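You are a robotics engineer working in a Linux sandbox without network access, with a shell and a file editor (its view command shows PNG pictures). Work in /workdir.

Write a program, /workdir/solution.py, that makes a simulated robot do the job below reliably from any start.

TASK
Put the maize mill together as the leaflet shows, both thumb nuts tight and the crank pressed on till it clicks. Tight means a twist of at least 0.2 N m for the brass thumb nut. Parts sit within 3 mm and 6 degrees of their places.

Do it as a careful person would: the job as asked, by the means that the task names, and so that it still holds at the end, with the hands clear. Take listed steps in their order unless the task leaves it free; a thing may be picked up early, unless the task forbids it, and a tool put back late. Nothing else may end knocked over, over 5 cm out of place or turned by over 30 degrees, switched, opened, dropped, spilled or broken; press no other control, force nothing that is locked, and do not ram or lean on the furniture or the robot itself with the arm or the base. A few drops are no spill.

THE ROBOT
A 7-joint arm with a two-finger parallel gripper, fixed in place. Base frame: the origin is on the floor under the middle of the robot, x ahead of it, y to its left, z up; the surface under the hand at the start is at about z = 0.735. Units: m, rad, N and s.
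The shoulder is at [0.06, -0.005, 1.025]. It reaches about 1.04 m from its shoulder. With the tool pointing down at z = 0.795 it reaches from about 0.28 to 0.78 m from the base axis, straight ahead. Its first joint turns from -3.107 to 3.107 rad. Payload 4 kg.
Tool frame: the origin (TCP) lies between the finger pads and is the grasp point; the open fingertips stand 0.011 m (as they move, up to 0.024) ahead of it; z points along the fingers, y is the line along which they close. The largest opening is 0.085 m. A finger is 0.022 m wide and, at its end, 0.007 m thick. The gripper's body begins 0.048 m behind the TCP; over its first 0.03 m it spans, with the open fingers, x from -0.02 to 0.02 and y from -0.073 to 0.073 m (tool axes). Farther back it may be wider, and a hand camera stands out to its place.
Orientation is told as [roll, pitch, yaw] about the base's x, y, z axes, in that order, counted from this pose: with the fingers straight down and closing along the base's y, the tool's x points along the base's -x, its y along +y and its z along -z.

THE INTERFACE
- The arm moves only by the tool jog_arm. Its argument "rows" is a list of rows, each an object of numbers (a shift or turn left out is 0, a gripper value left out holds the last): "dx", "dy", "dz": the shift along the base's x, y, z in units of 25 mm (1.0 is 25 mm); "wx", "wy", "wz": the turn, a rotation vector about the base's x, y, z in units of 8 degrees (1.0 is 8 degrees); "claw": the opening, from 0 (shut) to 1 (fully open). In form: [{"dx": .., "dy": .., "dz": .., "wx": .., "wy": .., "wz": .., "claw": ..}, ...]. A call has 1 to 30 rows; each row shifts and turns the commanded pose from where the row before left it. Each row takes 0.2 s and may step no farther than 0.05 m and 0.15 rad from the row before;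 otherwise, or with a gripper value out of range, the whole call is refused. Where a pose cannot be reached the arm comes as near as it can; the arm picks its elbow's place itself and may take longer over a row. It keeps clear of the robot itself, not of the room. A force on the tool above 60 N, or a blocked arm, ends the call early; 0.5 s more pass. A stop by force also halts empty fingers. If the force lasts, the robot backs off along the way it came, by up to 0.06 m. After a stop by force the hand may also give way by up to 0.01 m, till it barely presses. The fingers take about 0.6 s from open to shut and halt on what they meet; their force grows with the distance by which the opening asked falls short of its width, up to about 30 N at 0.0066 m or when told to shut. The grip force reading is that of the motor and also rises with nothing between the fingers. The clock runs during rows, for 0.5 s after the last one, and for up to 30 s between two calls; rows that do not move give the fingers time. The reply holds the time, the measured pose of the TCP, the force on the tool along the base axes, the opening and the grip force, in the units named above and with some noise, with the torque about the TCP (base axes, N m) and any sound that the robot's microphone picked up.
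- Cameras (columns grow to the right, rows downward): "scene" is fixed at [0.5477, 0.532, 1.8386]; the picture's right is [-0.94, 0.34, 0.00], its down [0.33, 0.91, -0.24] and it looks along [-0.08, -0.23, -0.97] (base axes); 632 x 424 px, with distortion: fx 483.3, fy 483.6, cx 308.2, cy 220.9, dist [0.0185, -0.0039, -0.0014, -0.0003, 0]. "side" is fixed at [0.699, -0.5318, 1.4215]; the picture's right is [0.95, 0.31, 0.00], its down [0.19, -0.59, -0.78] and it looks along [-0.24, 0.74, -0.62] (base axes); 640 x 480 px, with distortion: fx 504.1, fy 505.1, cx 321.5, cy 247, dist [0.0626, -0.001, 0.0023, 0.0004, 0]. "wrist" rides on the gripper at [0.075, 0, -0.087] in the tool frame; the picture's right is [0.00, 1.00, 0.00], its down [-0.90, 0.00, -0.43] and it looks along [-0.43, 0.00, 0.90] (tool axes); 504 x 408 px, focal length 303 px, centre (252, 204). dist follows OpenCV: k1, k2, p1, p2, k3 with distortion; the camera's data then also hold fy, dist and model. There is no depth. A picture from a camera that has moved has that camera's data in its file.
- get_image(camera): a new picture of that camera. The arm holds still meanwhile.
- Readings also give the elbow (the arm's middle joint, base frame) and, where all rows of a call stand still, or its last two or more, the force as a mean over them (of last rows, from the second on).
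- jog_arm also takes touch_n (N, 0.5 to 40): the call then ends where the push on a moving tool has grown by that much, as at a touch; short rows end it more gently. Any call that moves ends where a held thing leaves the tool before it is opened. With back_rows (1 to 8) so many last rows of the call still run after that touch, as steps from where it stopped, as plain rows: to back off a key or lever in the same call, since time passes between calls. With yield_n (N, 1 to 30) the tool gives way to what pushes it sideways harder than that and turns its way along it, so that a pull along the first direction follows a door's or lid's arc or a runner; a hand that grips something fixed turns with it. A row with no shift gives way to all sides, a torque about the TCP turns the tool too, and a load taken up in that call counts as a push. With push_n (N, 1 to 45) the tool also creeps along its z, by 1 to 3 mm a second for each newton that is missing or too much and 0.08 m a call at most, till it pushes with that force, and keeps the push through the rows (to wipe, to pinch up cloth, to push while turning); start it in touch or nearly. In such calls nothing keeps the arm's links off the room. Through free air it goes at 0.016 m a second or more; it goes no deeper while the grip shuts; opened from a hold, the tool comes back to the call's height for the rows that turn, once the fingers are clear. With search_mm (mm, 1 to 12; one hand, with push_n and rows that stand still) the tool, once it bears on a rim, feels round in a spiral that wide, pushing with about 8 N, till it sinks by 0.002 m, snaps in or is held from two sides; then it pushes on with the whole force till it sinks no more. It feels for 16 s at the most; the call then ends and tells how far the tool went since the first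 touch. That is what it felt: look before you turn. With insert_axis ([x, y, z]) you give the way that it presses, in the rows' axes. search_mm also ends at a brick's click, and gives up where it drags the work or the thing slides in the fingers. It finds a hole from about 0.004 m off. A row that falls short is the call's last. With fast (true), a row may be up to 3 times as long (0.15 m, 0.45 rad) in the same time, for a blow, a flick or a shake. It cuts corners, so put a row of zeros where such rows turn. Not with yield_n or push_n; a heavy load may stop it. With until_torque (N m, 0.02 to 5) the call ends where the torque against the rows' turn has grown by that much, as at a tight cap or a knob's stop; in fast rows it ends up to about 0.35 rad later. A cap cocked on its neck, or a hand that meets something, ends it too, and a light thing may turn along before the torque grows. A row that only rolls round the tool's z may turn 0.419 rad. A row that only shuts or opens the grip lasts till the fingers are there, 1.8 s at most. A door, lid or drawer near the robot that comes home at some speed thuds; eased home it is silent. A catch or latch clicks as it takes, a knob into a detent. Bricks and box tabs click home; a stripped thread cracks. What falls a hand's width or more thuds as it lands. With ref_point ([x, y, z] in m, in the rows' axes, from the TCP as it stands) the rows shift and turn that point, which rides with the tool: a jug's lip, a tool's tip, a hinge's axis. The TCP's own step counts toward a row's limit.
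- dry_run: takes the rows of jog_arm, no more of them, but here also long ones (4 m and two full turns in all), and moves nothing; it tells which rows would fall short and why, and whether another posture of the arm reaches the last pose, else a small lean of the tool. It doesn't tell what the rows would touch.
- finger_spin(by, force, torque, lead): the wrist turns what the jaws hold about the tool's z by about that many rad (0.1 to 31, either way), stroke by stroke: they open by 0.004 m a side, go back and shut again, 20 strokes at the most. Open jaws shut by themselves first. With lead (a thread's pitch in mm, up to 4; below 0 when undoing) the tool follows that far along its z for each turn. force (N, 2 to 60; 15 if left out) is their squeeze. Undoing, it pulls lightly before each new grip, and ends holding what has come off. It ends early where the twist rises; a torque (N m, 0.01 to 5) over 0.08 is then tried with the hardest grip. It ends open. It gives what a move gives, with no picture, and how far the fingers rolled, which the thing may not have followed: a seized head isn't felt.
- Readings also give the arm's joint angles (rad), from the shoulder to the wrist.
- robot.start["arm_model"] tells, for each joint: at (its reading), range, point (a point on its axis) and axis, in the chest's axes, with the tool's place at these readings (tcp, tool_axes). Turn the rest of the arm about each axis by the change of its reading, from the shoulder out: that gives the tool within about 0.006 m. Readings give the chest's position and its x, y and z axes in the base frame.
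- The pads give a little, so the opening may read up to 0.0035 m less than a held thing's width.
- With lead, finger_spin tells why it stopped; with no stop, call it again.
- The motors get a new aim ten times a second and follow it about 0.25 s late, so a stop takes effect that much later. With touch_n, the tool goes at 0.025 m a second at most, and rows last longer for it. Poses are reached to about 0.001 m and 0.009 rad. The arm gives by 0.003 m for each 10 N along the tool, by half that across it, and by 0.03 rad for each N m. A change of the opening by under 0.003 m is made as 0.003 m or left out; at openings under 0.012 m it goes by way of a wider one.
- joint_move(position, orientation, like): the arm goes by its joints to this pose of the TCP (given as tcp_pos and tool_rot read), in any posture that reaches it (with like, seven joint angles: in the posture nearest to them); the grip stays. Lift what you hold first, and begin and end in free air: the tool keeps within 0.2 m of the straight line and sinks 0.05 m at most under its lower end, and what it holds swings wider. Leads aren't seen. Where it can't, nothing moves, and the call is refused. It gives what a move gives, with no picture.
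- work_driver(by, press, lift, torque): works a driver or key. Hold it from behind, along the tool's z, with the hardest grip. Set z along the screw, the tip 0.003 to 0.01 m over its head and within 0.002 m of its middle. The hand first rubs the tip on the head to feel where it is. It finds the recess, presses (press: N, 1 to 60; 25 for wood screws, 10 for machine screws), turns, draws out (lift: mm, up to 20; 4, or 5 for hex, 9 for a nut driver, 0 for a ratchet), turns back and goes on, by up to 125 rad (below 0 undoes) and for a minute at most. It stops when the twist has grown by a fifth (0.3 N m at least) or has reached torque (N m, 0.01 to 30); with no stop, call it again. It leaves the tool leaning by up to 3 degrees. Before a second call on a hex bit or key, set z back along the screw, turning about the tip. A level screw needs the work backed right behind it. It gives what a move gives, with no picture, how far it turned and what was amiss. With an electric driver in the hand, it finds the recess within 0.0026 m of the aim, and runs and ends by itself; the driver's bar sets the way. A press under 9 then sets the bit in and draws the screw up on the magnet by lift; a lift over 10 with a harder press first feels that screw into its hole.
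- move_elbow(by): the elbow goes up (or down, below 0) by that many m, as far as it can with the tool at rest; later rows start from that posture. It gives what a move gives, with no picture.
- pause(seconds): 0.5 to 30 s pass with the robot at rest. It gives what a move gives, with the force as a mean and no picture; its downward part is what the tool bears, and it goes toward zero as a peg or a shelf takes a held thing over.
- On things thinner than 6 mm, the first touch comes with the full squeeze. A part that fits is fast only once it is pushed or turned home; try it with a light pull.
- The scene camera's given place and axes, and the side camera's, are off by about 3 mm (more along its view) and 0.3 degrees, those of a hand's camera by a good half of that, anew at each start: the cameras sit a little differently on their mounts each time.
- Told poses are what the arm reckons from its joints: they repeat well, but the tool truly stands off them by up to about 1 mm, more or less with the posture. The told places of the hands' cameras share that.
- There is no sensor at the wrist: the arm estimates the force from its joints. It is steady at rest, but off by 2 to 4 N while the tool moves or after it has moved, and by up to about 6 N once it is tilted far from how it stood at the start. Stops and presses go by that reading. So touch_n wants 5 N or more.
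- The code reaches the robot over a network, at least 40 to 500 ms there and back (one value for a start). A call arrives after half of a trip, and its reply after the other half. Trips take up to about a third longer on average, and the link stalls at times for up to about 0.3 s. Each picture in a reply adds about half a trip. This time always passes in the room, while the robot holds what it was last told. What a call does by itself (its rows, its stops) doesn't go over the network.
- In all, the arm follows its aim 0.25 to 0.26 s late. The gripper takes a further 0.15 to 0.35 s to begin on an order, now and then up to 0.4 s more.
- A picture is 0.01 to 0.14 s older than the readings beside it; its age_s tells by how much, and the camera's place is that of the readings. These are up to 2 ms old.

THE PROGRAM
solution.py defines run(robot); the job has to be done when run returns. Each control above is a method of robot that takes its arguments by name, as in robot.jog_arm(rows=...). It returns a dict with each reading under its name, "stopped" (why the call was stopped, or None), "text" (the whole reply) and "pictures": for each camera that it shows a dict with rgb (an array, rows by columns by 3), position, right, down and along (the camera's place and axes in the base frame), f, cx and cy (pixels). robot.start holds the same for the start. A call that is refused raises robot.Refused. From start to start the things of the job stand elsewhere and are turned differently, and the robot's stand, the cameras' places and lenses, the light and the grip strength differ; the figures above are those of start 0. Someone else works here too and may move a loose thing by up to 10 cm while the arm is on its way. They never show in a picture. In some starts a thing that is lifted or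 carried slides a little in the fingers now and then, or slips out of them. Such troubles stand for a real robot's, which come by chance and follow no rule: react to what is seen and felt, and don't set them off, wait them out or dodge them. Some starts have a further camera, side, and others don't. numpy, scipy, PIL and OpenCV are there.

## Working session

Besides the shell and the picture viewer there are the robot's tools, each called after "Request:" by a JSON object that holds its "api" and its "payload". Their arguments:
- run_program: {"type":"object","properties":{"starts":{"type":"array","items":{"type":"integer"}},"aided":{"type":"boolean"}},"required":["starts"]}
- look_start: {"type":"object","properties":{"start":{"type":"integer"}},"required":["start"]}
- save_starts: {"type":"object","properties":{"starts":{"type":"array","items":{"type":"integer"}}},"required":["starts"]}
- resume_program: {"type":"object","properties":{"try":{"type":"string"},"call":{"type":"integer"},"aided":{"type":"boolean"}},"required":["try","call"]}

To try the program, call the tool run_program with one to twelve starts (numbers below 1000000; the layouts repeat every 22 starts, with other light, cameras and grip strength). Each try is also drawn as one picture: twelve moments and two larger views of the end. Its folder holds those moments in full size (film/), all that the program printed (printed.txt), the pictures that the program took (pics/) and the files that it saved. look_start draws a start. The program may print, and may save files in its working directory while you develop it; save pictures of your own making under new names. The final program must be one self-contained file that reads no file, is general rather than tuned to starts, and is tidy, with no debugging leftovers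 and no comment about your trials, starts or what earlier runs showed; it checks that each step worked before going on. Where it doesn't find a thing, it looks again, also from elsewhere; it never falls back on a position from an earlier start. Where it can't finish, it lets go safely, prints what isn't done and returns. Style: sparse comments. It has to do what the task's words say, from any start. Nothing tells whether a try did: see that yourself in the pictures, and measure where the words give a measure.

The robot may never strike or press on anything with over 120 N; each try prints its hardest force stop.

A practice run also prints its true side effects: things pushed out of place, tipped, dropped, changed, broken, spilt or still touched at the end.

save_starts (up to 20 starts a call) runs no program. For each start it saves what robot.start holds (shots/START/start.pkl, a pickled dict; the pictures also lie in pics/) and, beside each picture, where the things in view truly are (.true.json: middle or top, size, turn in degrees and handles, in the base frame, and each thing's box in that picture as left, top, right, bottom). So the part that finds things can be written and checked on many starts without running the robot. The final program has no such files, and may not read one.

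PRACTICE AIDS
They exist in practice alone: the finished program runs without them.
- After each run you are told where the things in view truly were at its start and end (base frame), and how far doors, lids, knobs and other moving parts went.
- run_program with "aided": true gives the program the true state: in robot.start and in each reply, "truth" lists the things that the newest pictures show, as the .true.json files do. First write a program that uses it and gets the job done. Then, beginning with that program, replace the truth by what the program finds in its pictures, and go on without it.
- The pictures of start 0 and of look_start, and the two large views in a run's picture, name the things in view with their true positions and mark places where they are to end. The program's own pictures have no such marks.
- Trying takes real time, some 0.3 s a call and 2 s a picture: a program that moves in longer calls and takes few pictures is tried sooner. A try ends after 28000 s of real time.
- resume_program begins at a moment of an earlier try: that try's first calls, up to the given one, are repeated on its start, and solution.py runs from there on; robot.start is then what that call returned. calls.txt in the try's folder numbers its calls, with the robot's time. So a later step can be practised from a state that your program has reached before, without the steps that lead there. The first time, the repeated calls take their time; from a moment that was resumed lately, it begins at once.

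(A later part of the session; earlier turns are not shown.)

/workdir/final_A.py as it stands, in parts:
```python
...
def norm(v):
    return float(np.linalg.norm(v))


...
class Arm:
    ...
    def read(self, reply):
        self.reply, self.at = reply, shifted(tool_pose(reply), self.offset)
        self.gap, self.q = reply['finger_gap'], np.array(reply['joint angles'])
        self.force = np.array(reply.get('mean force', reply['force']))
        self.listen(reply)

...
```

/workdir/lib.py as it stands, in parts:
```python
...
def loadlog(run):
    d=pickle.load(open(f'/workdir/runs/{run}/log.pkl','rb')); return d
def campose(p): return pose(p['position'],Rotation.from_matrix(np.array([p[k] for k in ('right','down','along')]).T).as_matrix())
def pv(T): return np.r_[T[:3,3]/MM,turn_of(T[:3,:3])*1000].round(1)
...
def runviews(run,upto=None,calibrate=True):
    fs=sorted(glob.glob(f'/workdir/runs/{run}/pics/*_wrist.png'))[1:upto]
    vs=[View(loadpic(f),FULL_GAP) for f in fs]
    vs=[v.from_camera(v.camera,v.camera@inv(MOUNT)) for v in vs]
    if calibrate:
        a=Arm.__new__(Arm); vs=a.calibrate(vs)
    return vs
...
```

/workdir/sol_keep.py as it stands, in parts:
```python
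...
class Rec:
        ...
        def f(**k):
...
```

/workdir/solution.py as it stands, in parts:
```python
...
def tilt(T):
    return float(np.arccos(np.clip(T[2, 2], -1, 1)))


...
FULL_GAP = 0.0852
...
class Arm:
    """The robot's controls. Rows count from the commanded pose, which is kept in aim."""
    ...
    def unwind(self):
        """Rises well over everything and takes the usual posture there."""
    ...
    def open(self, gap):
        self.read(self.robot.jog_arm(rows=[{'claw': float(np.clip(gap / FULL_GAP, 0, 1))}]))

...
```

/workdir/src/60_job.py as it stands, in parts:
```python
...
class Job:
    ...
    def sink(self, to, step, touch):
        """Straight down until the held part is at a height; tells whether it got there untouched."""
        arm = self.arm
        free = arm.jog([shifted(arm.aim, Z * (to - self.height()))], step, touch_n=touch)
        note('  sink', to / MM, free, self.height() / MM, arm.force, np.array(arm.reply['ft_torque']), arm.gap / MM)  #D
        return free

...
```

Request:
{"api": "run_program", "payload": {"starts": [220,222,224,227,229,232,233,234,235,238,240,241]}}

```text
start 220: the program ran to its end; ended at 1600 s after 799 calls; force stops 0; side effects: none; picture: runs/026_start220/film.png
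truly, at the start (base frame, m): mill foot middle [0.471, 0.282, 0.843], turned -129.0 degrees; enamel meal cup middle [0.342, 0.45, 0.769], turned -60.0 degrees; mill chamber middle [0.292, 0.614, 0.758], turned -167.0 degrees; grinding ring middle [0.1, 0.39, 0.759], turned 88.0 degrees; mill spindle middle [0.768, 0.098, 0.813], turned -45.0 degrees; grinding cone middle [0.037, 0.502, 0.769], turned -25.0 degrees; mill hopper middle [0.619, 0.21, 0.772], turned -45.0 degrees; mill bridge middle [0.602, 0.079, 0.755], turned -48.0 degrees; short mill pillar middle [0.356, 0.136, 0.775], turned -60.0 degrees; long mill pillar middle [0.228, 0.461, 0.785], turned -45.0 degrees; short mill pillar middle [0.136, 0.605, 0.775], turned -92.0 degrees; long mill pillar middle [0.135, 0.553, 0.785], turned -45.0 degrees; mill crank middle [0.63, -0.09, 0.756], turned 53.0 degrees; brass thumb nut middle [0.319, 0.215, 0.751], turned 139.0 degrees; brass thumb nut middle [0.261, 0.207, 0.751], turned 48.0 degrees; mill parts board middle [0.406, 0.279, 0.745], turned -45.0 degrees
truly, at the end (base frame, m): mill foot middle [0.471, 0.282, 0.843], turned -129.0 degrees; enamel meal cup middle [0.471, 0.282, 0.786], turned -24.0 degrees; mill chamber middle [0.471, 0.282, 0.837], turned 51.0 degrees; grinding ring middle [0.472, 0.282, 0.848], turned 51.0 degrees; mill spindle middle [0.471, 0.281, 0.892], turned 6.0 degrees; grinding cone middle [0.471, 0.281, 0.862], turned -25.0 degrees; mill hopper middle [0.471, 0.283, 0.879], turned -24.0 degrees; mill bridge middle [0.471, 0.281, 0.926], turned 51.0 degrees; short mill pillar middle [0.424, 0.224, 0.792], turned -142.0 degrees; long mill pillar middle [0.423, 0.224, 0.874], turned -69.0 degrees; short mill pillar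 middle [0.518, 0.34, 0.792], turned -132.0 degrees; long mill pillar middle [0.518, 0.34, 0.874], turned 175.0 degrees; mill crank middle [0.445, 0.249, 0.967], turned -129.0 degrees; brass thumb nut middle [0.424, 0.224, 0.932], turned 96.0 degrees; brass thumb nut middle [0.518, 0.341, 0.932], turned -57.0 degrees; mill parts board middle [0.406, 0.279, 0.745], turned -45.0 degrees
truly, parts that move: meter cupboard door turns from 0 (shut) to 105 (open) degrees: 0 at the start, 0 to 0 on the way, 0 at the end

start 222: the program ran to its end; ended at 1881 s after 926 calls; force stops 0; side effects: none; picture: runs/026_start222/film.png
truly, at the start (base frame, m): mill foot middle [0.322, 0.409, 0.843], turned -57.0 degrees; enamel meal cup middle [0.102, 0.441, 0.769], turned -81.0 degrees; mill chamber middle [0.269, 0.753, 0.757], turned 63.0 degrees; grinding ring middle [0.024, 0.535, 0.759], turned 45.0 degrees; mill spindle middle [0.692, 0.246, 0.813], turned -45.0 degrees; grinding cone middle [0.006, 0.605, 0.769], turned 122.0 degrees; mill hopper middle [0.462, 0.262, 0.772], turned 45.0 degrees; mill bridge middle [0.57, 0.174, 0.755], turned -164.0 degrees; short mill pillar middle [0.078, 0.84, 0.745], turned -140.0 degrees; long mill pillar middle [0.154, 0.614, 0.785], turned -45.0 degrees; short mill pillar middle [-0.034, 0.723, 0.745], turned -131.0 degrees; long mill pillar middle [0.062, 0.706, 0.785], turned -45.0 degrees; mill crank middle [0.27, 0.24, 0.753], turned -57.0 degrees; brass thumb nut middle [0.592, 0.061, 0.742], turned 44.0 degrees; brass thumb nut middle [0.639, 0.327, 0.751], turned 149.0 degrees; mill parts board middle [0.331, 0.43, 0.745], turned -45.0 degrees
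truly, at the end (base frame, m): mill foot middle [0.323, 0.409, 0.843], turned -57.0 degrees; enamel meal cup middle [0.323, 0.409, 0.786], turned -105.0 degrees; mill chamber middle [0.323, 0.409, 0.837], turned 123.0 degrees; grinding ring middle [0.323, 0.409, 0.848], turned -58.0 degrees; mill spindle middle [0.323, 0.409, 0.892], turned 34.0 degrees; grinding cone middle [0.323, 0.409, 0.862], turned 140.0 degrees; mill hopper middle [0.324, 0.409, 0.879], turned 122.0 degrees; mill bridge middle [0.323, 0.409, 0.926], turned -57.0 degrees; short mill pillar middle [0.281, 0.472, 0.792], turned -161.0 degrees; long mill pillar middle [0.282, 0.472, 0.874], turned 168.0 degrees; short mill pillar middle [0.363, 0.346, 0.792], turned 136.0 degrees; long mill pillar middle [0.363, 0.346, 0.874], turned -12.0 degrees; mill crank middle [0.301, 0.443, 0.968], turned 124.0 degrees; brass thumb nut middle [0.282, 0.472, 0.932], turned 175.0 degrees; brass thumb nut middle [0.363, 0.346, 0.932], turned -94.0 degrees; mill parts board middle [0.331, 0.43, 0.745], turned -45.0 degrees
truly, parts that move: meter cupboard door turns from 0 (shut) to 105 (open) degrees: 0 at the start, 0 to 0 on the way, 0 at the end

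start 224: the program ran to its end; ended at 1490 s after 720 calls; force stops 0; side effects: none; picture: runs/026_start224/film.png
truly, at the start (base frame, m): mill foot middle [0.475, 0.422, 0.843], turned -135.0 degrees; enamel meal cup middle [0.246, 0.412, 0.769], turned -72.0 degrees; mill chamber middle [0.313, 0.739, 0.758], turned -6.0 degrees; grinding ring middle [0.131, 0.528, 0.759], turned -86.0 degrees; mill spindle middle [0.762, 0.246, 0.813], turned -45.0 degrees; grinding cone middle [0.028, 0.634, 0.769], turned 93.0 degrees; mill hopper middle [0.614, 0.359, 0.772], turned -45.0 degrees; mill bridge middle [0.65, 0.233, 0.755], turned 30.0 degrees; short mill pillar middle [0.056, 0.719, 0.766], turned 138.0 degrees; long mill pillar middle [0.225, 0.614, 0.785], turned -45.0 degrees; short mill pillar middle [0.143, 0.762, 0.775], turned 81.0 degrees; long mill pillar middle [0.133, 0.706, 0.785], turned -45.0 degrees; mill crank middle [0.535, 0.128, 0.756], turned -77.0 degrees; brass thumb nut middle [0.363, 0.559, 0.751], turned 23.0 degrees; brass thumb nut middle [0.368, 0.332, 0.751], turned -169.0 degrees; mill parts board middle [0.402, 0.43, 0.745], turned -45.0 degrees
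truly, at the end (base frame, m): mill foot middle [0.475, 0.422, 0.843], turned -135.0 degrees; enamel meal cup middle [0.475, 0.422, 0.786], turned -161.0 degrees; mill chamber middle [0.475, 0.422, 0.837], turned 45.0 degrees; grinding ring middle [0.475, 0.423, 0.848], turned -135.0 degrees; mill spindle middle [0.475, 0.423, 0.892], turned -15.0 degrees; grinding cone middle [0.475, 0.423, 0.862], turned -147.0 degrees; mill hopper middle [0.476, 0.423, 0.879], turned -48.0 degrees; mill bridge middle [0.475, 0.422, 0.926], turned 45.0 degrees; short mill pillar middle [0.422, 0.369, 0.792], turned 107.0 degrees; long mill pillar middle [0.422, 0.369, 0.874], turned -75.0 degrees; short mill pillar middle [0.528, 0.475, 0.792], turned 14.0 degrees; long mill pillar middle [0.528, 0.475, 0.874], turned -90.0 degrees; mill crank middle [0.446, 0.393, 0.968], turned -135.0 degrees; brass thumb nut middle [0.422, 0.369, 0.932], turned -20.0 degrees; brass thumb nut middle [0.528, 0.475, 0.932], turned 35.0 degrees; mill parts board middle [0.402, 0.43, 0.745], turned -45.0 degrees
truly, parts that move: meter cupboard door turns from 0 (shut) to 105 (open) degrees: 0 at the start, 0 to 0 on the way, 0 at the end

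start 227: the program ran to its end; ended at 2042 s after 876 calls; force stops 0; side effects: none; picture: runs/026_start227/film.png
truly, at the start (base frame, m): mill foot middle [0.396, 0.384, 0.843], turned -45.0 degrees; enamel meal cup middle [0.177, 0.434, 0.769], turned -45.0 degrees; mill chamber middle [0.271, 0.696, 0.758], turned 176.0 degrees; grinding ring middle [0.114, 0.498, 0.759], turned -20.0 degrees; mill spindle middle [0.742, 0.184, 0.813], turned -45.0 degrees; grinding cone middle [0.023, 0.518, 0.769], turned -151.0 degrees; mill hopper middle [0.643, 0.263, 0.772], turned 55.0 degrees; mill bridge middle [0.576, 0.167, 0.755], turned -48.0 degrees; short mill pillar middle [0.307, 0.217, 0.775], turned 99.0 degrees; long mill pillar middle [0.206, 0.554, 0.785], turned -45.0 degrees; short mill pillar middle [0.316, 0.576, 0.775], turned 174.0 degrees; long mill pillar middle [0.115, 0.647, 0.785], turned -45.0 degrees; mill crank middle [0.438, 0.101, 0.753], turned -97.0 degrees; brass thumb nut middle [0.724, 0.133, 0.751], turned -79.0 degrees; brass thumb nut middle [0.383, 0.278, 0.751], turned 146.0 degrees; mill parts board middle [0.382, 0.37, 0.745], turned -45.0 degrees
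truly, at the end (base frame, m): mill foot middle [0.396, 0.384, 0.843], turned -45.0 degrees; enamel meal cup middle [0.397, 0.384, 0.786], turned -53.0 degrees; mill chamber middle [0.397, 0.384, 0.837], turned 135.0 degrees; grinding ring middle [0.397, 0.384, 0.848], turned -45.0 degrees; mill spindle middle [0.397, 0.383, 0.892], turned 30.0 degrees; grinding cone middle [0.397, 0.384, 0.862], turned 38.0 degrees; mill hopper middle [0.397, 0.384, 0.879], turned 100.0 degrees; mill bridge middle [0.397, 0.384, 0.926], turned 135.0 degrees; short mill pillar middle [0.343, 0.436, 0.792], turned -80.0 degrees; long mill pillar middle [0.449, 0.33, 0.874], turned -53.0 degrees; short mill pillar middle [0.449, 0.33, 0.792], turned 144.0 degrees; long mill pillar middle [0.344, 0.437, 0.874], turned 0.0 degrees; mill crank middle [0.426, 0.354, 0.968], turned -45.0 degrees; brass thumb nut middle [0.344, 0.437, 0.932], turned -34.0 degrees; brass thumb nut middle [0.449, 0.33, 0.932], turned -172.0 degrees; mill parts board middle [0.382, 0.37, 0.745], turned -45.0 degrees
truly, parts that move: meter cupboard door turns from 0 (shut) to 105 (open) degrees: 0 at the start, 0 to 0 on the way, 0 at the end

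start 229: the program ran to its end; ended at 1491 s after 687 calls; force stops 0; side effects: none; picture: runs/026_start229/film.png
truly, at the start (base frame, m): mill foot middle [0.412, 0.433, 0.843], turned -42.0 degrees; enamel meal cup middle [0.381, 0.278, 0.769], turned -164.0 degrees; mill chamber middle [0.356, 0.747, 0.757], turned -16.0 degrees; grinding ring middle [0.178, 0.529, 0.759], turned -20.0 degrees; mill spindle middle [0.808, 0.221, 0.813], turned -45.0 degrees; grinding cone middle [0.058, 0.593, 0.769], turned 102.0 degrees; mill hopper middle [0.619, 0.373, 0.772], turned -134.0 degrees; mill bridge middle [0.709, 0.136, 0.755], turned -84.0 degrees; short mill pillar middle [0.052, 0.515, 0.766], turned -147.0 degrees; long mill pillar middle [0.27, 0.586, 0.785], turned -45.0 degrees; short mill pillar middle [0.443, 0.636, 0.775], turned -168.0 degrees; long mill pillar middle [0.177, 0.678, 0.785], turned -45.0 degrees; mill crank middle [0.584, 0.264, 0.756], turned -48.0 degrees; brass thumb nut middle [0.65, 0.018, 0.751], turned 136.0 degrees; brass thumb nut middle [0.559, 0.499, 0.751], turned 168.0 degrees; mill parts board middle [0.447, 0.403, 0.745], turned -45.0 degrees
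truly, at the end (base frame, m): mill foot middle [0.412, 0.432, 0.843], turned -42.0 degrees; enamel meal cup middle [0.411, 0.432, 0.786], turned 145.0 degrees; mill chamber middle [0.412, 0.432, 0.837], turned 138.0 degrees; grinding ring middle [0.412, 0.433, 0.848], turned -42.0 degrees; mill spindle middle [0.413, 0.432, 0.892], turned 33.0 degrees; grinding cone middle [0.413, 0.433, 0.862], turned 135.0 degrees; mill hopper middle [0.412, 0.432, 0.879], turned -146.0 degrees; mill bridge middle [0.412, 0.433, 0.926], turned -42.0 degrees; short mill pillar middle [0.356, 0.482, 0.792], turned -159.0 degrees; long mill pillar middle [0.356, 0.482, 0.874], turned 18.0 degrees; short mill pillar middle [0.467, 0.383, 0.792], turned -164.0 degrees; long mill pillar middle [0.467, 0.382, 0.874], turned 3.0 degrees; mill crank middle [0.443, 0.405, 0.968], turned -42.0 degrees; brass thumb nut middle [0.356, 0.483, 0.932], turned -167.0 degrees; brass thumb nut middle [0.467, 0.382, 0.932], turned 123.0 degrees; mill parts board middle [0.447, 0.403, 0.745], turned -45.0 degrees
truly, parts that move: meter cupboard door turns from 0 (shut) to 105 (open) degrees: 0 at the start, 0 to 0 on the way, 0 at the end

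start 232: the program ran to its end; ended at 1480 s after 748 calls; force stops 0; side effects: none; picture: runs/026_start232/film.png
truly, at the start (base frame, m): mill foot middle [0.337, -0.308, 0.843], turned 149.0 degrees; enamel meal cup middle [0.423, -0.126, 0.769], turned -135.0 degrees; mill chamber middle [0.729, -0.205, 0.758], turned 147.0 degrees; grinding ring middle [0.482, -0.024, 0.759], turned -129.0 degrees; mill spindle middle [0.175, -0.692, 0.813], turned -135.0 degrees; grinding cone middle [0.543, 0.054, 0.769], turned 60.0 degrees; mill hopper middle [0.305, -0.578, 0.772], turned -45.0 degrees; mill bridge middle [0.158, -0.525, 0.755], turned -138.0 degrees; short mill pillar middle [0.507, -0.419, 0.775], turned 178.0 degrees; long mill pillar middle [0.543, -0.154, 0.785], turned -135.0 degrees; short mill pillar middle [0.342, -0.163, 0.775], turned -124.0 degrees; long mill pillar middle [0.635, -0.062, 0.785], turned -135.0 degrees; mill crank middle [0.015, -0.559, 0.756], turned -93.0 degrees; brass thumb nut middle [0.313, -0.12, 0.744], turned -103.0 degrees; brass thumb nut middle [0.465, -0.475, 0.748], turned 140.0 degrees; mill parts board middle [0.359, -0.331, 0.745], turned -135.0 degrees
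truly, at the end (base frame, m): mill foot middle [0.337, -0.308, 0.843], turned 150.0 degrees; enamel meal cup middle [0.337, -0.307, 0.786], turned 157.0 degrees; mill chamber middle [0.338, -0.308, 0.837], turned 149.0 degrees; grinding ring middle [0.339, -0.308, 0.848], turned 150.0 degrees; mill spindle middle [0.339, -0.308, 0.892], turned -60.0 degrees; grinding cone middle [0.338, -0.308, 0.862], turned -121.0 degrees; mill hopper middle [0.339, -0.308, 0.879], turned -15.0 degrees; mill bridge middle [0.338, -0.308, 0.926], turned -31.0 degrees; short mill pillar middle [0.403, -0.345, 0.792], turned 162.0 degrees; long mill pillar middle [0.402, -0.345, 0.874], turned -151.0 degrees; short mill pillar middle [0.273, -0.269, 0.792], turned 59.0 degrees; long mill pillar middle [0.273, -0.27, 0.874], turned -166.0 degrees; mill crank middle [0.374, -0.329, 0.968], turned -31.0 degrees; brass thumb nut middle [0.273, -0.27, 0.932], turned -51.0 degrees; brass thumb nut middle [0.402, -0.346, 0.932], turned -160.0 degrees; mill parts board middle [0.359, -0.331, 0.745], turned -135.0 degrees
truly, parts that move: meter cupboard door turns from 0 (shut) to 105 (open) degrees: 0 at the start, 0 to 0 on the way, 0 at the end

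start 233: the program ran to its end; ended at 1485 s after 673 calls; force stops 0; side effects: none; picture: runs/026_start233/film.png
truly, at the start (base frame, m): mill foot middle [0.319, 0.429, 0.843], turned -113.0 degrees; enamel meal cup middle [0.395, 0.621, 0.768], turned -145.0 degrees; mill chamber middle [0.261, 0.71, 0.758], turned -172.0 degrees; grinding ring middle [0.098, 0.527, 0.759], turned -133.0 degrees; mill spindle middle [0.743, 0.203, 0.813], turned -44.0 degrees; grinding cone middle [0.011, 0.546, 0.769], turned 174.0 degrees; mill hopper middle [0.457, 0.233, 0.772], turned -158.0 degrees; mill bridge middle [0.617, 0.142, 0.755], turned 95.0 degrees; short mill pillar middle [0.09, 0.441, 0.775], turned 19.0 degrees; long mill pillar middle [0.201, 0.564, 0.785], turned -44.0 degrees; short mill pillar middle [0.131, 0.418, 0.775], turned 80.0 degrees; long mill pillar middle [0.108, 0.655, 0.785], turned -44.0 degrees; mill crank middle [0.425, 0.083, 0.751], turned 146.0 degrees; brass thumb nut middle [0.545, 0.401, 0.751], turned 24.0 degrees; brass thumb nut middle [0.677, 0.237, 0.751], turned 130.0 degrees
truly, at the end (base frame, m): mill foot middle [0.319, 0.429, 0.843], turned -114.0 degrees; enamel meal cup middle [0.319, 0.429, 0.786], turned 135.0 degrees; mill chamber middle [0.319, 0.429, 0.837], turned -114.0 degrees; grinding ring middle [0.319, 0.429, 0.848], turned -112.0 degrees; mill spindle middle [0.32, 0.429, 0.892], turned 43.0 degrees; grinding cone middle [0.319, 0.429, 0.862], turned 156.0 degrees; mill hopper middle [0.318, 0.428, 0.879], turned -108.0 degrees; mill bridge middle [0.319, 0.428, 0.926], turned 66.0 degrees; short mill pillar middle [0.289, 0.359, 0.792], turned 145.0 degrees;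 long mill pillar middle [0.289, 0.359, 0.874], turned -54.0 degrees; short mill pillar middle [0.349, 0.497, 0.792], turned -99.0 degrees; long mill pillar middle [0.349, 0.498, 0.874], turned -69.0 degrees; mill crank middle [0.335, 0.466, 0.968], turned 68.0 degrees; brass thumb nut middle [0.349, 0.497, 0.932], turned 69.0 degrees; brass thumb nut middle [0.289, 0.36, 0.932], turned -177.0 degrees; mill parts board middle [0.38, 0.383, 0.745], turned -44.0 degrees
truly, parts that move: meter cupboard door turns from 0 (shut) to 105 (open) degrees: 0 at the start, 0 to 0 on the way, 0 at the end

start 234: the program ran to its end; ended at 1356 s after 697 calls; force stops 0; side effects: none; picture: runs/026_start234/film.png
truly, at the start (base frame, m): mill foot middle [0.337, -0.507, 0.843], turned -93.0 degrees; enamel meal cup middle [0.5, -0.353, 0.769], turned -73.0 degrees; mill chamber middle [0.637, -0.626, 0.758], turned -165.0 degrees; grinding ring middle [0.632, -0.339, 0.759], turned 180.0 degrees; mill spindle middle [-0.065, -0.613, 0.813], turned -180.0 degrees; grinding cone middle [0.743, -0.396, 0.769], turned -11.0 degrees; mill hopper middle [0.12, -0.588, 0.772], turned -180.0 degrees; mill bridge middle [0.04, -0.483, 0.755], turned 177.0 degrees; short mill pillar middle [0.341, -0.363, 0.775], turned 170.0 degrees; long mill pillar middle [0.575, -0.493, 0.785], turned -180.0 degrees; short mill pillar middle [0.506, -0.459, 0.775], turned -44.0 degrees; long mill pillar middle [0.705, -0.493, 0.785], turned -180.0 degrees; mill crank middle [0.005, -0.429, 0.756], turned -10.0 degrees; brass thumb nut middle [-0.108, -0.514, 0.751], turned -174.0 degrees; brass thumb nut middle [-0.004, -0.664, 0.748], turned 148.0 degrees
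truly, at the end (base frame, m): mill foot middle [0.337, -0.507, 0.843], turned -93.0 degrees; enamel meal cup middle [0.338, -0.507, 0.786], turned -106.0 degrees; mill chamber middle [0.337, -0.507, 0.837], turned 87.0 degrees; grinding ring middle [0.337, -0.507, 0.848], turned 87.0 degrees; mill spindle middle [0.338, -0.507, 0.892], turned -139.0 degrees; grinding cone middle [0.338, -0.507, 0.862], turned 61.0 degrees; mill hopper middle [0.337, -0.507, 0.879], turned -168.0 degrees; mill bridge middle [0.338, -0.507, 0.926], turned 87.0 degrees; short mill pillar middle [0.342, -0.432, 0.792], turned -165.0 degrees; long mill pillar middle [0.342, -0.432, 0.874], turned 131.0 degrees; short mill pillar middle [0.334, -0.582, 0.792], turned 88.0 degrees; long mill pillar middle [0.333, -0.581, 0.874], turned 102.0 degrees; mill crank middle [0.341, -0.465, 0.967], turned 86.0 degrees; brass thumb nut middle [0.342, -0.432, 0.932], turned 153.0 degrees; brass thumb nut middle [0.333, -0.582, 0.932], turned -112.0 degrees; mill parts board middle [0.32, -0.488, 0.745], turned -180.0 degrees
truly, parts that move: meter cupboard door turns from 0 (shut) to 105 (open) degrees: 0 at the start, 0 to 0 on the way, 0 at the end

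start 235: the program ran to its end; ended at 1449 s after 653 calls; force stops 0; side effects: none; picture: runs/026_start235/film.png
truly, at the start (base frame, m): mill foot middle [0.397, 0.344, 0.843], turned 135.0 degrees; enamel meal cup middle [0.215, 0.315, 0.769], turned 108.0 degrees; mill chamber middle [0.242, 0.669, 0.758], turned -69.0 degrees; grinding ring middle [0.064, 0.403, 0.759], turned 110.0 degrees; mill spindle middle [0.727, 0.14, 0.813], turned -45.0 degrees; grinding cone middle [-0.007, 0.505, 0.769], turned -119.0 degrees; mill hopper middle [0.593, 0.235, 0.772], turned 107.0 degrees; mill bridge middle [0.553, 0.134, 0.755], turned -44.0 degrees; short mill pillar middle [0.276, 0.158, 0.766], turned 123.0 degrees; long mill pillar middle [0.189, 0.508, 0.785], turned -45.0 degrees; short mill pillar middle [0.435, 0.484, 0.775], turned 3.0 degrees; long mill pillar middle [0.097, 0.6, 0.785], turned -45.0 degrees; mill crank middle [0.387, 0.194, 0.756], turned 172.0 degrees; brass thumb nut middle [0.508, -0.042, 0.751], turned -98.0 degrees; brass thumb nut middle [0.525, 0.386, 0.751], turned -27.0 degrees; mill parts board middle [0.366, 0.324, 0.745], turned -45.0 degrees
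truly, at the end (base frame, m): mill foot middle [0.397, 0.344, 0.843], turned 135.0 degrees; enamel meal cup middle [0.398, 0.344, 0.786], turned 98.0 degrees; mill chamber middle [0.398, 0.344, 0.837], turned 135.0 degrees; grinding ring middle [0.398, 0.344, 0.848], turned -45.0 degrees; mill spindle middle [0.397, 0.344, 0.892], turned 31.0 degrees; grinding cone middle [0.397, 0.345, 0.862], turned -90.0 degrees; mill hopper middle [0.398, 0.343, 0.879], turned 167.0 degrees; mill bridge middle [0.397, 0.343, 0.926], turned 135.0 degrees; short mill pillar middle [0.345, 0.397, 0.792], turned -73.0 degrees; long mill pillar middle [0.45, 0.291, 0.874], turned -166.0 degrees; short mill pillar middle [0.451, 0.291, 0.792], turned -13.0 degrees; long mill pillar middle [0.344, 0.398, 0.874], turned -1.0 degrees; mill crank middle [0.368, 0.373, 0.968], turned 135.0 degrees; brass thumb nut middle [0.344, 0.397, 0.932], turned 57.0 degrees; brass thumb nut middle [0.45, 0.291, 0.932], turned 176.0 degrees; mill parts board middle [0.366, 0.324, 0.745], turned -45.0 degrees
truly, parts that move: meter cupboard door turns from 0 (shut) to 105 (open) degrees: 0 at the start, 0 to 0 on the way, 0 at the end

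start 238: the program ran to its end; ended at 1417 s after 733 calls; force stops 0; side effects: none; picture: runs/026_start238/film.png
truly, at the start (base frame, m): mill foot middle [0.618, 0.018, 0.843], turned -158.0 degrees; enamel meal cup middle [0.493, 0.232, 0.769], turned 169.0 degrees; mill chamber middle [0.698, 0.34, 0.758], turned -86.0 degrees; grinding ring middle [0.471, 0.355, 0.759], turned 31.0 degrees; mill spindle middle [0.713, -0.315, 0.813], turned -90.0 degrees; grinding cone middle [0.47, 0.494, 0.769], turned 150.0 degrees; mill hopper middle [0.714, -0.147, 0.772], turned -179.0 degrees; mill bridge middle [0.604, -0.232, 0.755], turned 90.0 degrees; short mill pillar middle [0.476, -0.025, 0.775], turned -85.0 degrees; long mill pillar middle [0.593, 0.325, 0.785], turned -90.0 degrees; short mill pillar middle [0.702, 0.465, 0.775], turned -133.0 degrees; long mill pillar middle [0.593, 0.455, 0.785], turned -90.0 degrees; mill crank middle [0.5, -0.264, 0.756], turned 87.0 degrees; brass thumb nut middle [0.506, 0.148, 0.751], turned -95.0 degrees; brass thumb nut middle [0.746, -0.355, 0.751], turned -20.0 degrees; mill parts board middle [0.588, 0.07, 0.745], turned -90.0 degrees
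truly, at the end (base frame, m): mill foot middle [0.618, 0.018, 0.843], turned -158.0 degrees; enamel meal cup middle [0.618, 0.018, 0.786], turned 146.0 degrees; mill chamber middle [0.619, 0.018, 0.837], turned -158.0 degrees; grinding ring middle [0.619, 0.018, 0.848], turned 22.0 degrees; mill spindle middle [0.618, 0.018, 0.892], turned -23.0 degrees; grinding cone middle [0.619, 0.018, 0.862], turned 112.0 degrees; mill hopper middle [0.619, 0.018, 0.879], turned -157.0 degrees; mill bridge middle [0.619, 0.018, 0.926], turned -158.0 degrees; short mill pillar middle [0.549, -0.01, 0.792], turned -108.0 degrees; long mill pillar middle [0.549, -0.01, 0.874], turned -98.0 degrees; short mill pillar middle [0.688, 0.045, 0.792], turned 53.0 degrees; long mill pillar middle [0.688, 0.046, 0.874], turned -114.0 degrees; mill crank middle [0.58, 0.002, 0.968], turned -157.0 degrees; brass thumb nut middle [0.548, -0.01, 0.932], turned -87.0 degrees; brass thumb nut middle [0.688, 0.046, 0.932], turned -73.0 degrees; mill parts board middle [0.588, 0.07, 0.745], turned -90.0 degrees
truly, parts that move: meter cupboard door turns from 0 (shut) to 105 (open) degrees: 0 at the start, 0 to 0 on the way, 0 at the end

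start 240: the program ran to its end; ended at 1448 s after 691 calls; force stops 0; side effects: none; picture: runs/026_start240/film.png
truly, at the start (base frame, m): mill foot middle [0.31, 0.479, 0.843], turned -45.0 degrees; enamel meal cup middle [0.329, 0.648, 0.769], turned 66.0 degrees; mill chamber middle [0.199, 0.82, 0.755], turned -50.0 degrees; grinding ring middle [0.063, 0.562, 0.759], turned 64.0 degrees; mill spindle middle [0.656, 0.282, 0.813], turned -45.0 degrees; grinding cone middle [-0.05, 0.678, 0.769], turned -134.0 degrees; mill hopper middle [0.561, 0.386, 0.772], turned 127.0 degrees; mill bridge middle [0.49, 0.264, 0.755], turned -48.0 degrees; short mill pillar middle [0.027, 0.478, 0.766], turned 170.0 degrees; long mill pillar middle [0.119, 0.649, 0.785], turned -45.0 degrees; short mill pillar middle [0.39, 0.556, 0.775], turned -155.0 degrees; long mill pillar middle [0.027, 0.741, 0.785], turned -45.0 degrees; mill crank middle [0.514, 0.11, 0.756], turned 59.0 degrees; brass thumb nut middle [0.076, 0.457, 0.751], turned -20.0 degrees; brass thumb nut middle [0.203, 0.377, 0.751], turned -174.0 degrees; mill parts board middle [0.295, 0.465, 0.745], turned -45.0 degrees
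truly, at the end (base frame, m): mill foot middle [0.31, 0.48, 0.843], turned -45.0 degrees; enamel meal cup middle [0.31, 0.48, 0.786], turned 170.0 degrees; mill chamber middle [0.31, 0.48, 0.837], turned 135.0 degrees; grinding ring middle [0.31, 0.48, 0.848], turned 135.0 degrees; mill spindle middle [0.311, 0.48, 0.892], turned -29.0 degrees; grinding cone middle [0.31, 0.48, 0.862], turned -119.0 degrees; mill hopper middle [0.309, 0.48, 0.879], turned 171.0 degrees; mill bridge middle [0.31, 0.48, 0.926], turned 135.0 degrees; short mill pillar middle [0.257, 0.533, 0.792], turned 156.0 degrees; long mill pillar middle [0.257, 0.532, 0.874], turned 0.0 degrees; short mill pillar middle [0.363, 0.427, 0.792], turned -155.0 degrees; long mill pillar middle [0.362, 0.426, 0.874], turned 0.0 degrees; mill crank middle [0.34, 0.45, 0.968], turned -45.0 degrees; brass thumb nut middle [0.257, 0.533, 0.932], turned -54.0 degrees; brass thumb nut middle [0.363, 0.427, 0.932], turned 166.0 degrees; mill parts board middle [0.296, 0.465, 0.745], turned -45.0 degrees
truly, parts that move: meter cupboard door turns from 0 (shut) to 105 (open) degrees: 0 at the start, 0 to 0 on the way, 0 at the end

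start 241: the program ran to its end; ended at 1783 s after 747 calls; force stops 0; side effects: none; picture: runs/026_start241/film.png
truly, at the start (base frame, m): mill foot middle [0.351, 0.444, 0.843], turned -142.0 degrees; enamel meal cup middle [0.248, 0.295, 0.769], turned 176.0 degrees; mill chamber middle [0.187, 0.747, 0.758], turned 97.0 degrees; grinding ring middle [0.081, 0.492, 0.759], turned 130.0 degrees; mill spindle middle [0.727, 0.211, 0.813], turned -45.0 degrees; grinding cone middle [0.002, 0.572, 0.769], turned 148.0 degrees; mill hopper middle [0.646, 0.282, 0.772], turned -173.0 degrees; mill bridge middle [0.561, 0.193, 0.755], turned -48.0 degrees; short mill pillar middle [0.115, 0.378, 0.766], turned 124.0 degrees; long mill pillar middle [0.189, 0.578, 0.785], turned -45.0 degrees; short mill pillar middle [0.19, 0.426, 0.775], turned -50.0 degrees; long mill pillar middle [0.097, 0.67, 0.785], turned -45.0 degrees; mill crank middle [0.477, 0.057, 0.752], turned -137.0 degrees; brass thumb nut middle [0.666, 0.074, 0.747], turned -89.0 degrees; brass thumb nut middle [0.808, 0.213, 0.742], turned 93.0 degrees
truly, at the end (base frame, m): mill foot middle [0.35, 0.444, 0.843], turned -142.0 degrees; enamel meal cup middle [0.35, 0.444, 0.786], turned 140.0 degrees; mill chamber middle [0.35, 0.444, 0.837], turned 38.0 degrees; grinding ring middle [0.35, 0.445, 0.848], turned 38.0 degrees; mill spindle middle [0.35, 0.445, 0.892], turned -32.0 degrees; grinding cone middle [0.35, 0.445, 0.862], turned -84.0 degrees; mill hopper middle [0.349, 0.444, 0.879], turned -148.0 degrees; mill bridge middle [0.35, 0.444, 0.926], turned 39.0 degrees; short mill pillar middle [0.291, 0.398, 0.792], turned 163.0 degrees; long mill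 pillar middle [0.291, 0.398, 0.874], turned -82.0 degrees; short mill pillar middle [0.409, 0.49, 0.792], turned 96.0 degrees; long mill pillar middle [0.41, 0.491, 0.874], turned -97.0 degrees; mill crank middle [0.382, 0.47, 0.968], turned 39.0 degrees; brass thumb nut middle [0.409, 0.491, 0.932], turned -120.0 degrees; brass thumb nut middle [0.292, 0.398, 0.932], turned 16.0 degrees; mill parts board middle [0.366, 0.395, 0.745], turned -45.0 degrees
truly, parts that move: meter cupboard door turns from 0 (shut) to 105 (open) degrees: 0 at the start, 0 to 0 on the way, 0 at the end
```

```bash
cd /workdir; md5sum solution.py; ls runs/026_start220 runs/026_start220/film; ls runs/026_start220/pics | head -5; wc -c runs/026_*/printed.txt; head -5 runs/026_start220/calls.txt; for r in runs/026_*; do echo $r $(awk '{print $4}' $r/calls.txt | sort | uniq -c | tr '\n' ' '); done; cat slips.py; python -c "
from PIL import Image
print(Image.open('runs/026_start220/film.png').size)"
```

```text
f36758e7404b5b8b527c603e930288ee  solution.py
runs/026_start220:
calls.txt
film
film.png
pics
printed.txt
solution.py

runs/026_start220/film:
00_0s.png
01_75s.png
02_108s.png
03_169s.png
04_244s.png
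05_377s.png
06_523s.png
07_755s.png
08_881s.png
09_1137s.png
10_1370s.png
11_1600s.png
000_scene.json
000_scene.png
000_side.json
000_side.png
000_wrist.json
0 runs/026_start220/printed.txt
0 runs/026_start222/printed.txt
0 runs/026_start224/printed.txt
0 runs/026_start227/printed.txt
0 runs/026_start229/printed.txt
0 runs/026_start232/printed.txt
0 runs/026_start233/printed.txt
0 runs/026_start234/printed.txt
0 runs/026_start235/printed.txt
0 runs/026_start238/printed.txt
0 runs/026_start240/printed.txt
0 runs/026_start241/printed.txt
0 total
1 0.9 s jog_arm
2 2.6 s jog_arm
3 6.2 s jog_arm
4 14.1 s joint_move
5 19.4 s jog_arm
runs/026_start220 6 finger_spin 226 get_image 566 jog_arm 1 joint_move
runs/026_start222 6 finger_spin 258 get_image 660 jog_arm 2 joint_move
runs/026_start224 6 finger_spin 193 get_image 520 jog_arm 1 joint_move
runs/026_start227 6 finger_spin 237 get_image 631 jog_arm 2 joint_move
runs/026_start229 6 finger_spin 190 get_image 490 jog_arm 1 joint_move
runs/026_start232 6 finger_spin 212 get_image 529 jog_arm 1 joint_move
runs/026_start233 7 finger_spin 181 get_image 485 jog_arm
runs/026_start234 6 finger_spin 186 get_image 504 jog_arm 1 joint_move
runs/026_start235 6 finger_spin 174 get_image 472 jog_arm 1 joint_move
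runs/026_start238 6 finger_spin 208 get_image 518 jog_arm 1 joint_move
runs/026_start240 6 finger_spin 186 get_image 498 jog_arm 1 joint_move
runs/026_start241 6 finger_spin 202 get_image 537 jog_arm 2 joint_move
from lib import *
import re
for run in sys.argv[1:]:
    run=run.split('/')[-1]
    d=loadlog(run); L=d['log']; notes=open(f'runs/{run}/notes.txt').read().split('\n')
    g=None
    for l in notes:
        m=re.match(r'\[(\d+)\] (.*)',l)
        if not m: continue
        i=int(m[1])
        if m[2].startswith('gripped'): g=i; w=m[2]
        if 'slipped out' in l or 'SLID' in l and 'crank' not in l:
            a,b=L[g][2],L[i if 'clock' in L[i][2] else i-1][2]; print(run,i,m[2][:40],'| calls',i-g,'dt %.1f'%(b['clock']-a['clock']),'dz %.0f dxy %.0f'%((b['tcp_pos'][2]-a['tcp_pos'][2])/MM,norm(np.array(b['tcp_pos'][:2])-a['tcp_pos'][:2])/MM),'F',a['grasp_force'],(b.get('stopped') or '')[:25])
(1280, 1000)
```

View /workdir/runs/026_start227/film.png

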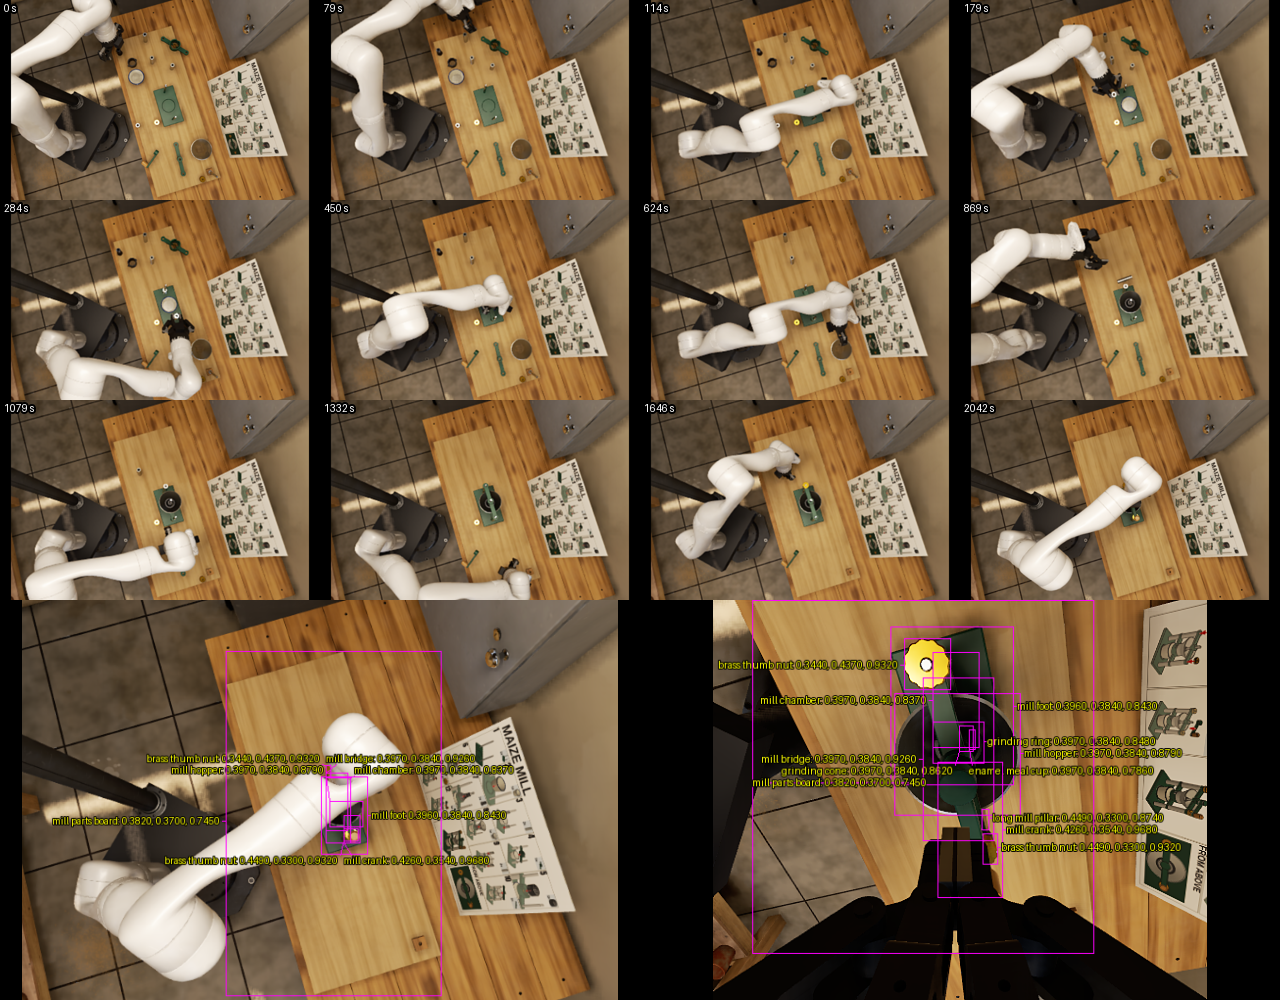

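```bash
cd /workdir && cat runs/026_start220/pics/010_wrist.json 2>/dev/null | head -c 600; ls runs/026_start220/pics | sed -n 5,12p; python - <<'E'
from lib import *
import glob,json
d=loadlog('020_start115')
for i,(n,k,r) in enumerate(d['log']):
    if n=='finger_spin': print(i,r['stopped'],r['ft_torque'],[l for l in r['text'].split('\n') if not l.startswith(('clock','tcp','tool_r','force','mean f','finger_g','joint','elbow','chest','ft_','grasp'))])
ims=[]
for r in sorted(glob.glob('runs/026_*')):
    fs=sorted(glob.glob(r+'/pics/*_wrist.png'),key=lambda f:int(f.split('/')[-1].split('_')[0]))
    C=np.array([json.load(open(f[:-3]+'json'))['position'] for f in fs]); ids=[int(f.split('/')[-1].split('_')[0]) for f in fs]
    step=np.linalg.norm(np.diff(C[:,:2],axis=0),axis=1); runs_=[]; i=0
    while i<len(step)-3:
        if (np.abs(step[i:i+4]-.18)<.03).all() and (C[i:i+5,2]>1.05).all(): runs_.append(ids[i]); i+=9
        else: i+=1
    print(r,'surveys at',runs_)
    im=cv2.imread(r+'/film.png')[600:,700:1210]; cv2.putText(im,r[-3:],(5,20),0,.7,(255,255,255),2); ims.append(cv2.resize(im,(400,314)))
cv2.imwrite('v/a.png',np.vstack([np.hstack(ims[i:i+4]) for i in (0,4,8)]))
E
```

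```text
000_wrist.json
000_wrist.png
009_wrist.json
009_wrist.png
011_wrist.json
011_wrist.png
014_wrist.json
014_wrist.png
660 None [-0.14, 0.14, -0.13] ['fingers rolled: 17.453', 'strokes: 6']
661 None [0.35, 0.19, -0.22] ['fingers rolled: 12.566', 'strokes: 5']
662 the twist at the wrist rose to the torque asked for [-0.16, 0.15, -0.09] ['fingers rolled: 8.098', 'strokes: 5', 'stopped: the twist at the wrist rose to the torque asked for']
705 None [-0.11, 0.21, -0.13] ['fingers rolled: 15.01', 'strokes: 6']
706 None [0.02, 0.26, -0.3] ['fingers rolled: 12.566', 'strokes: 5']
707 the twist at the wrist rose to the torque asked for [0.2, -0.04, -0.19] ['fingers rolled: 10.786', 'strokes: 6', 'stopped: the twist at the wrist rose to the torque asked for']
runs/026_start220 surveys at [9, 105, 377, 505, 636]
runs/026_start222 surveys at [9, 35, 190, 215, 577, 599]
runs/026_start224 surveys at [7, 309]
runs/026_start227 surveys at [8, 424, 520, 591]
runs/026_start229 surveys at [8]
runs/026_start232 surveys at [7, 33, 508]
runs/026_start233 surveys at [31, 256]
runs/026_start234 surveys at []
runs/026_start235 surveys at [0]
runs/026_start238 surveys at [8, 49, 579]
runs/026_start240 surveys at [8, 189]
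runs/026_start241 surveys at [8, 503]
```

View /workdir/v/a.png

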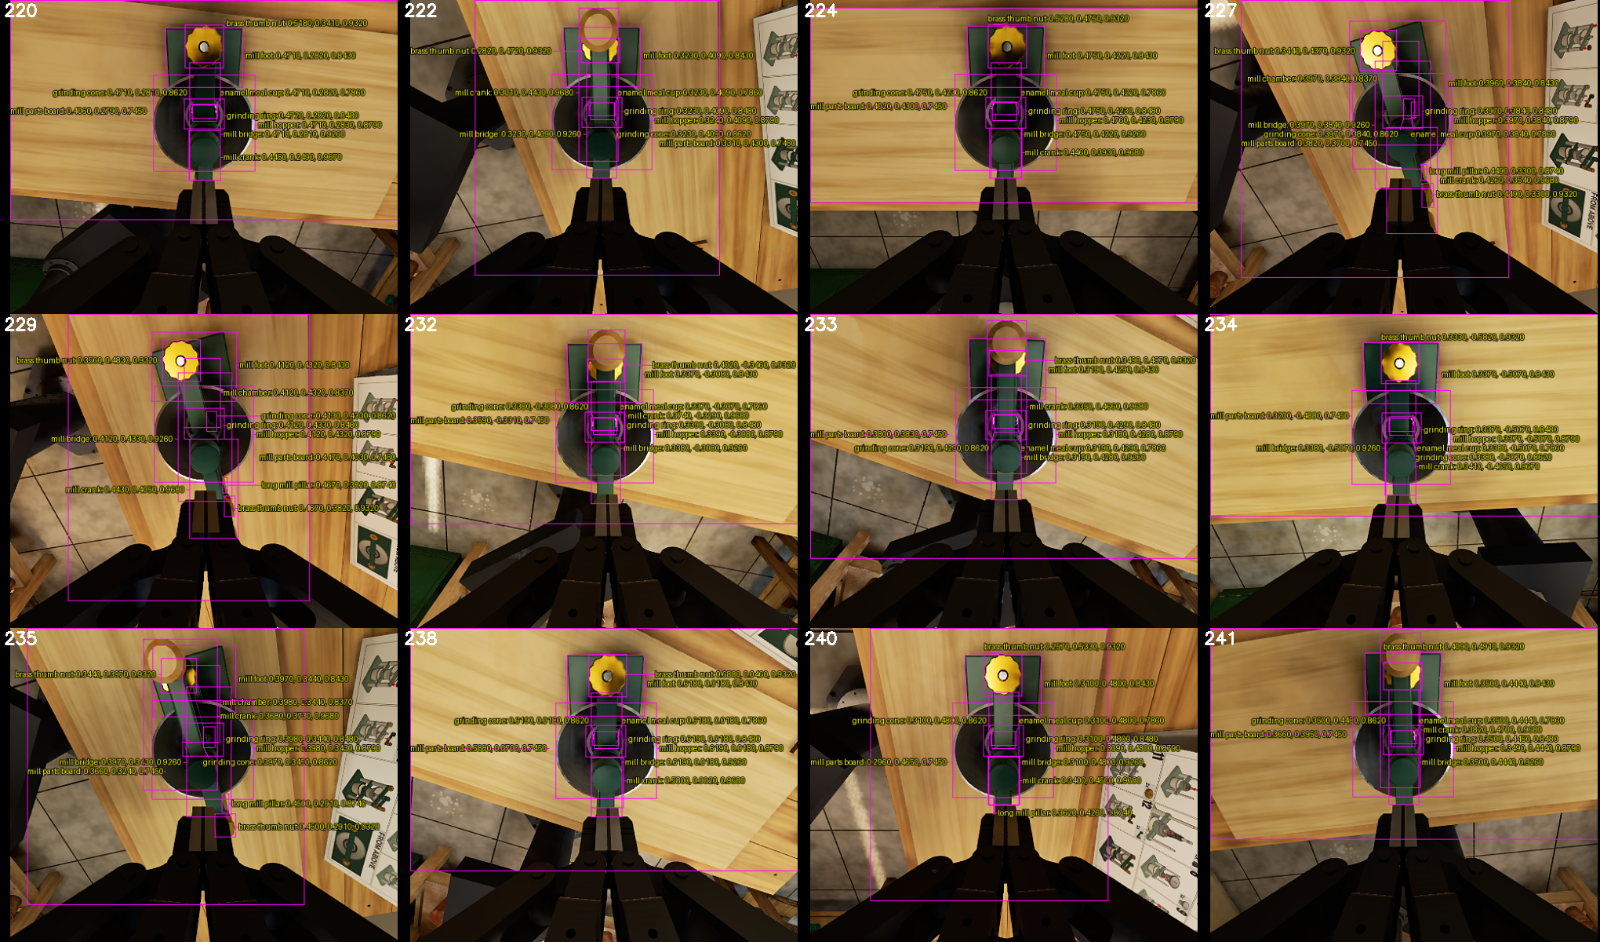

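```bash
cd /workdir && head -34 runs/026_start233/calls.txt | tr '\n' ';'; echo; head -12 runs/026_start235/calls.txt | tr '\n' ';'; echo; python - <<'E'
import glob,json,numpy as np
for r in ('233','234','235'):
    fs=sorted(glob.glob(f'runs/026_start{r}/pics/*_wrist.json'),key=lambda f:int(f.split('/')[-1].split('_')[0]))[:13]
    print(r,[(f.split('/')[-1][:3],*np.round(json.load(open(f))['position'],2).tolist()) for f in fs])
E
cat > exp5.py <<'E'
def note(*a): print(*[np.round(x,2) if isinstance(x,np.ndarray) else x for x in a])
def run(robot):
    np.set_printoptions(precision=2, suppress=True, linewidth=200)
    class R: pass
    def jm(**k):
        try:
            return robot.joint_move(**k)
        except robot.Refused as e:
            print('refused', np.round(k['like'],2), np.round(k['position'],2), e); raise
    r = R(); r.start = robot.start; r.jog_arm = robot.jog_arm; r.joint_move = jm; r.Refused = robot.Refused
    arm = Arm(r)
    print(arm.q, arm.at[:3,3], tilt(arm.at))
    arm.open(FULL_GAP); arm.unwind()
    print('->', arm.q, arm.at[:3,3], arm.reply['clock'])
E
cat src/[0-4]*.py exp5.py > solution.py
```

```text
1 1.4 s jog_arm;2 2.3 s jog_arm;3 3.6 s jog_arm;4 4.5 s jog_arm;5 5.4 s jog_arm;6 6.3 s jog_arm;7 7.2 s jog_arm;8 8.1 s jog_arm;9 9.0 s jog_arm;10 9.9 s jog_arm;11 10.8 s jog_arm;12 11.7 s jog_arm;13 12.6 s jog_arm;14 13.5 s jog_arm;15 16.5 s jog_arm;16 16.7 s get_image;17 21.7 s jog_arm;18 21.9 s get_image;19 24.6 s jog_arm;20 24.7 s get_image;21 27.4 s jog_arm;22 27.6 s get_image;23 30.2 s jog_arm;24 30.4 s get_image;25 32.2 s jog_arm;26 32.4 s get_image;27 35.0 s jog_arm;28 35.2 s get_image;29 37.8 s jog_arm;30 38.0 s get_image;31 40.6 s jog_arm;32 40.8 s get_image;33 43.5 s jog_arm;34 43.7 s get_image;
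1 1.4 s jog_arm;2 3.3 s jog_arm;3 4.8 s jog_arm;4 11.0 s joint_move;5 15.2 s jog_arm;6 15.4 s get_image;7 18.1 s jog_arm;8 18.3 s get_image;9 21.0 s jog_arm;10 21.2 s get_image;11 23.9 s jog_arm;12 24.1 s get_image;
233 [('000', -0.08, 0.38, 1.18), ('019', -0.05, 0.45, 1.17), ('022', 0.28, 0.53, 1.09), ('024', 0.41, 0.41, 1.09), ('027', 0.54, 0.28, 1.09), ('029', 0.67, 0.16, 1.09), ('031', 0.69, 0.18, 1.11), ('034', 0.56, 0.31, 1.11), ('037', 0.43, 0.43, 1.11), ('039', 0.3, 0.55, 1.11), ('042', 0.17, 0.68, 1.11), ('047', 0.3, 0.6, 1.05), ('049', 0.34, 0.65, 0.97)]
234 [('000', -0.11, -0.43, 1.14), ('008', 0.6, -0.46, 1.09), ('010', 0.5, -0.52, 1.09), ('012', 0.32, -0.52, 1.09), ('015', 0.14, -0.52, 1.09), ('017', -0.04, -0.52, 1.09), ('019', -0.04, -0.55, 1.11), ('022', 0.14, -0.55, 1.11), ('024', 0.32, -0.55, 1.11), ('026', 0.5, -0.55, 1.11), ('029', 0.63, -0.52, 1.11), ('033', 0.63, -0.33, 0.95), ('036', 0.57, -0.39, 0.96)]
235 [('000', 0.11, 0.42, 1.13), ('007', 0.14, 0.6, 1.09), ('010', 0.27, 0.48, 1.09), ('012', 0.4, 0.35, 1.09), ('015', 0.52, 0.22, 1.09), ('017', 0.65, 0.1, 1.09), ('020', 0.67, 0.12, 1.11), ('022', 0.55, 0.24, 1.11), ('025', 0.42, 0.37, 1.11), ('027', 0.29, 0.5, 1.11), ('030', 0.16, 0.63, 1.11), ('034', 0.18, 0.39, 0.97), ('038', 0.25, 0.45, 1.06)]
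```

Request:
{"api": "resume_program", "payload": {"try": "026_start233", "call": 0}}

```text
refused: call: 1 to 673 in that try
```

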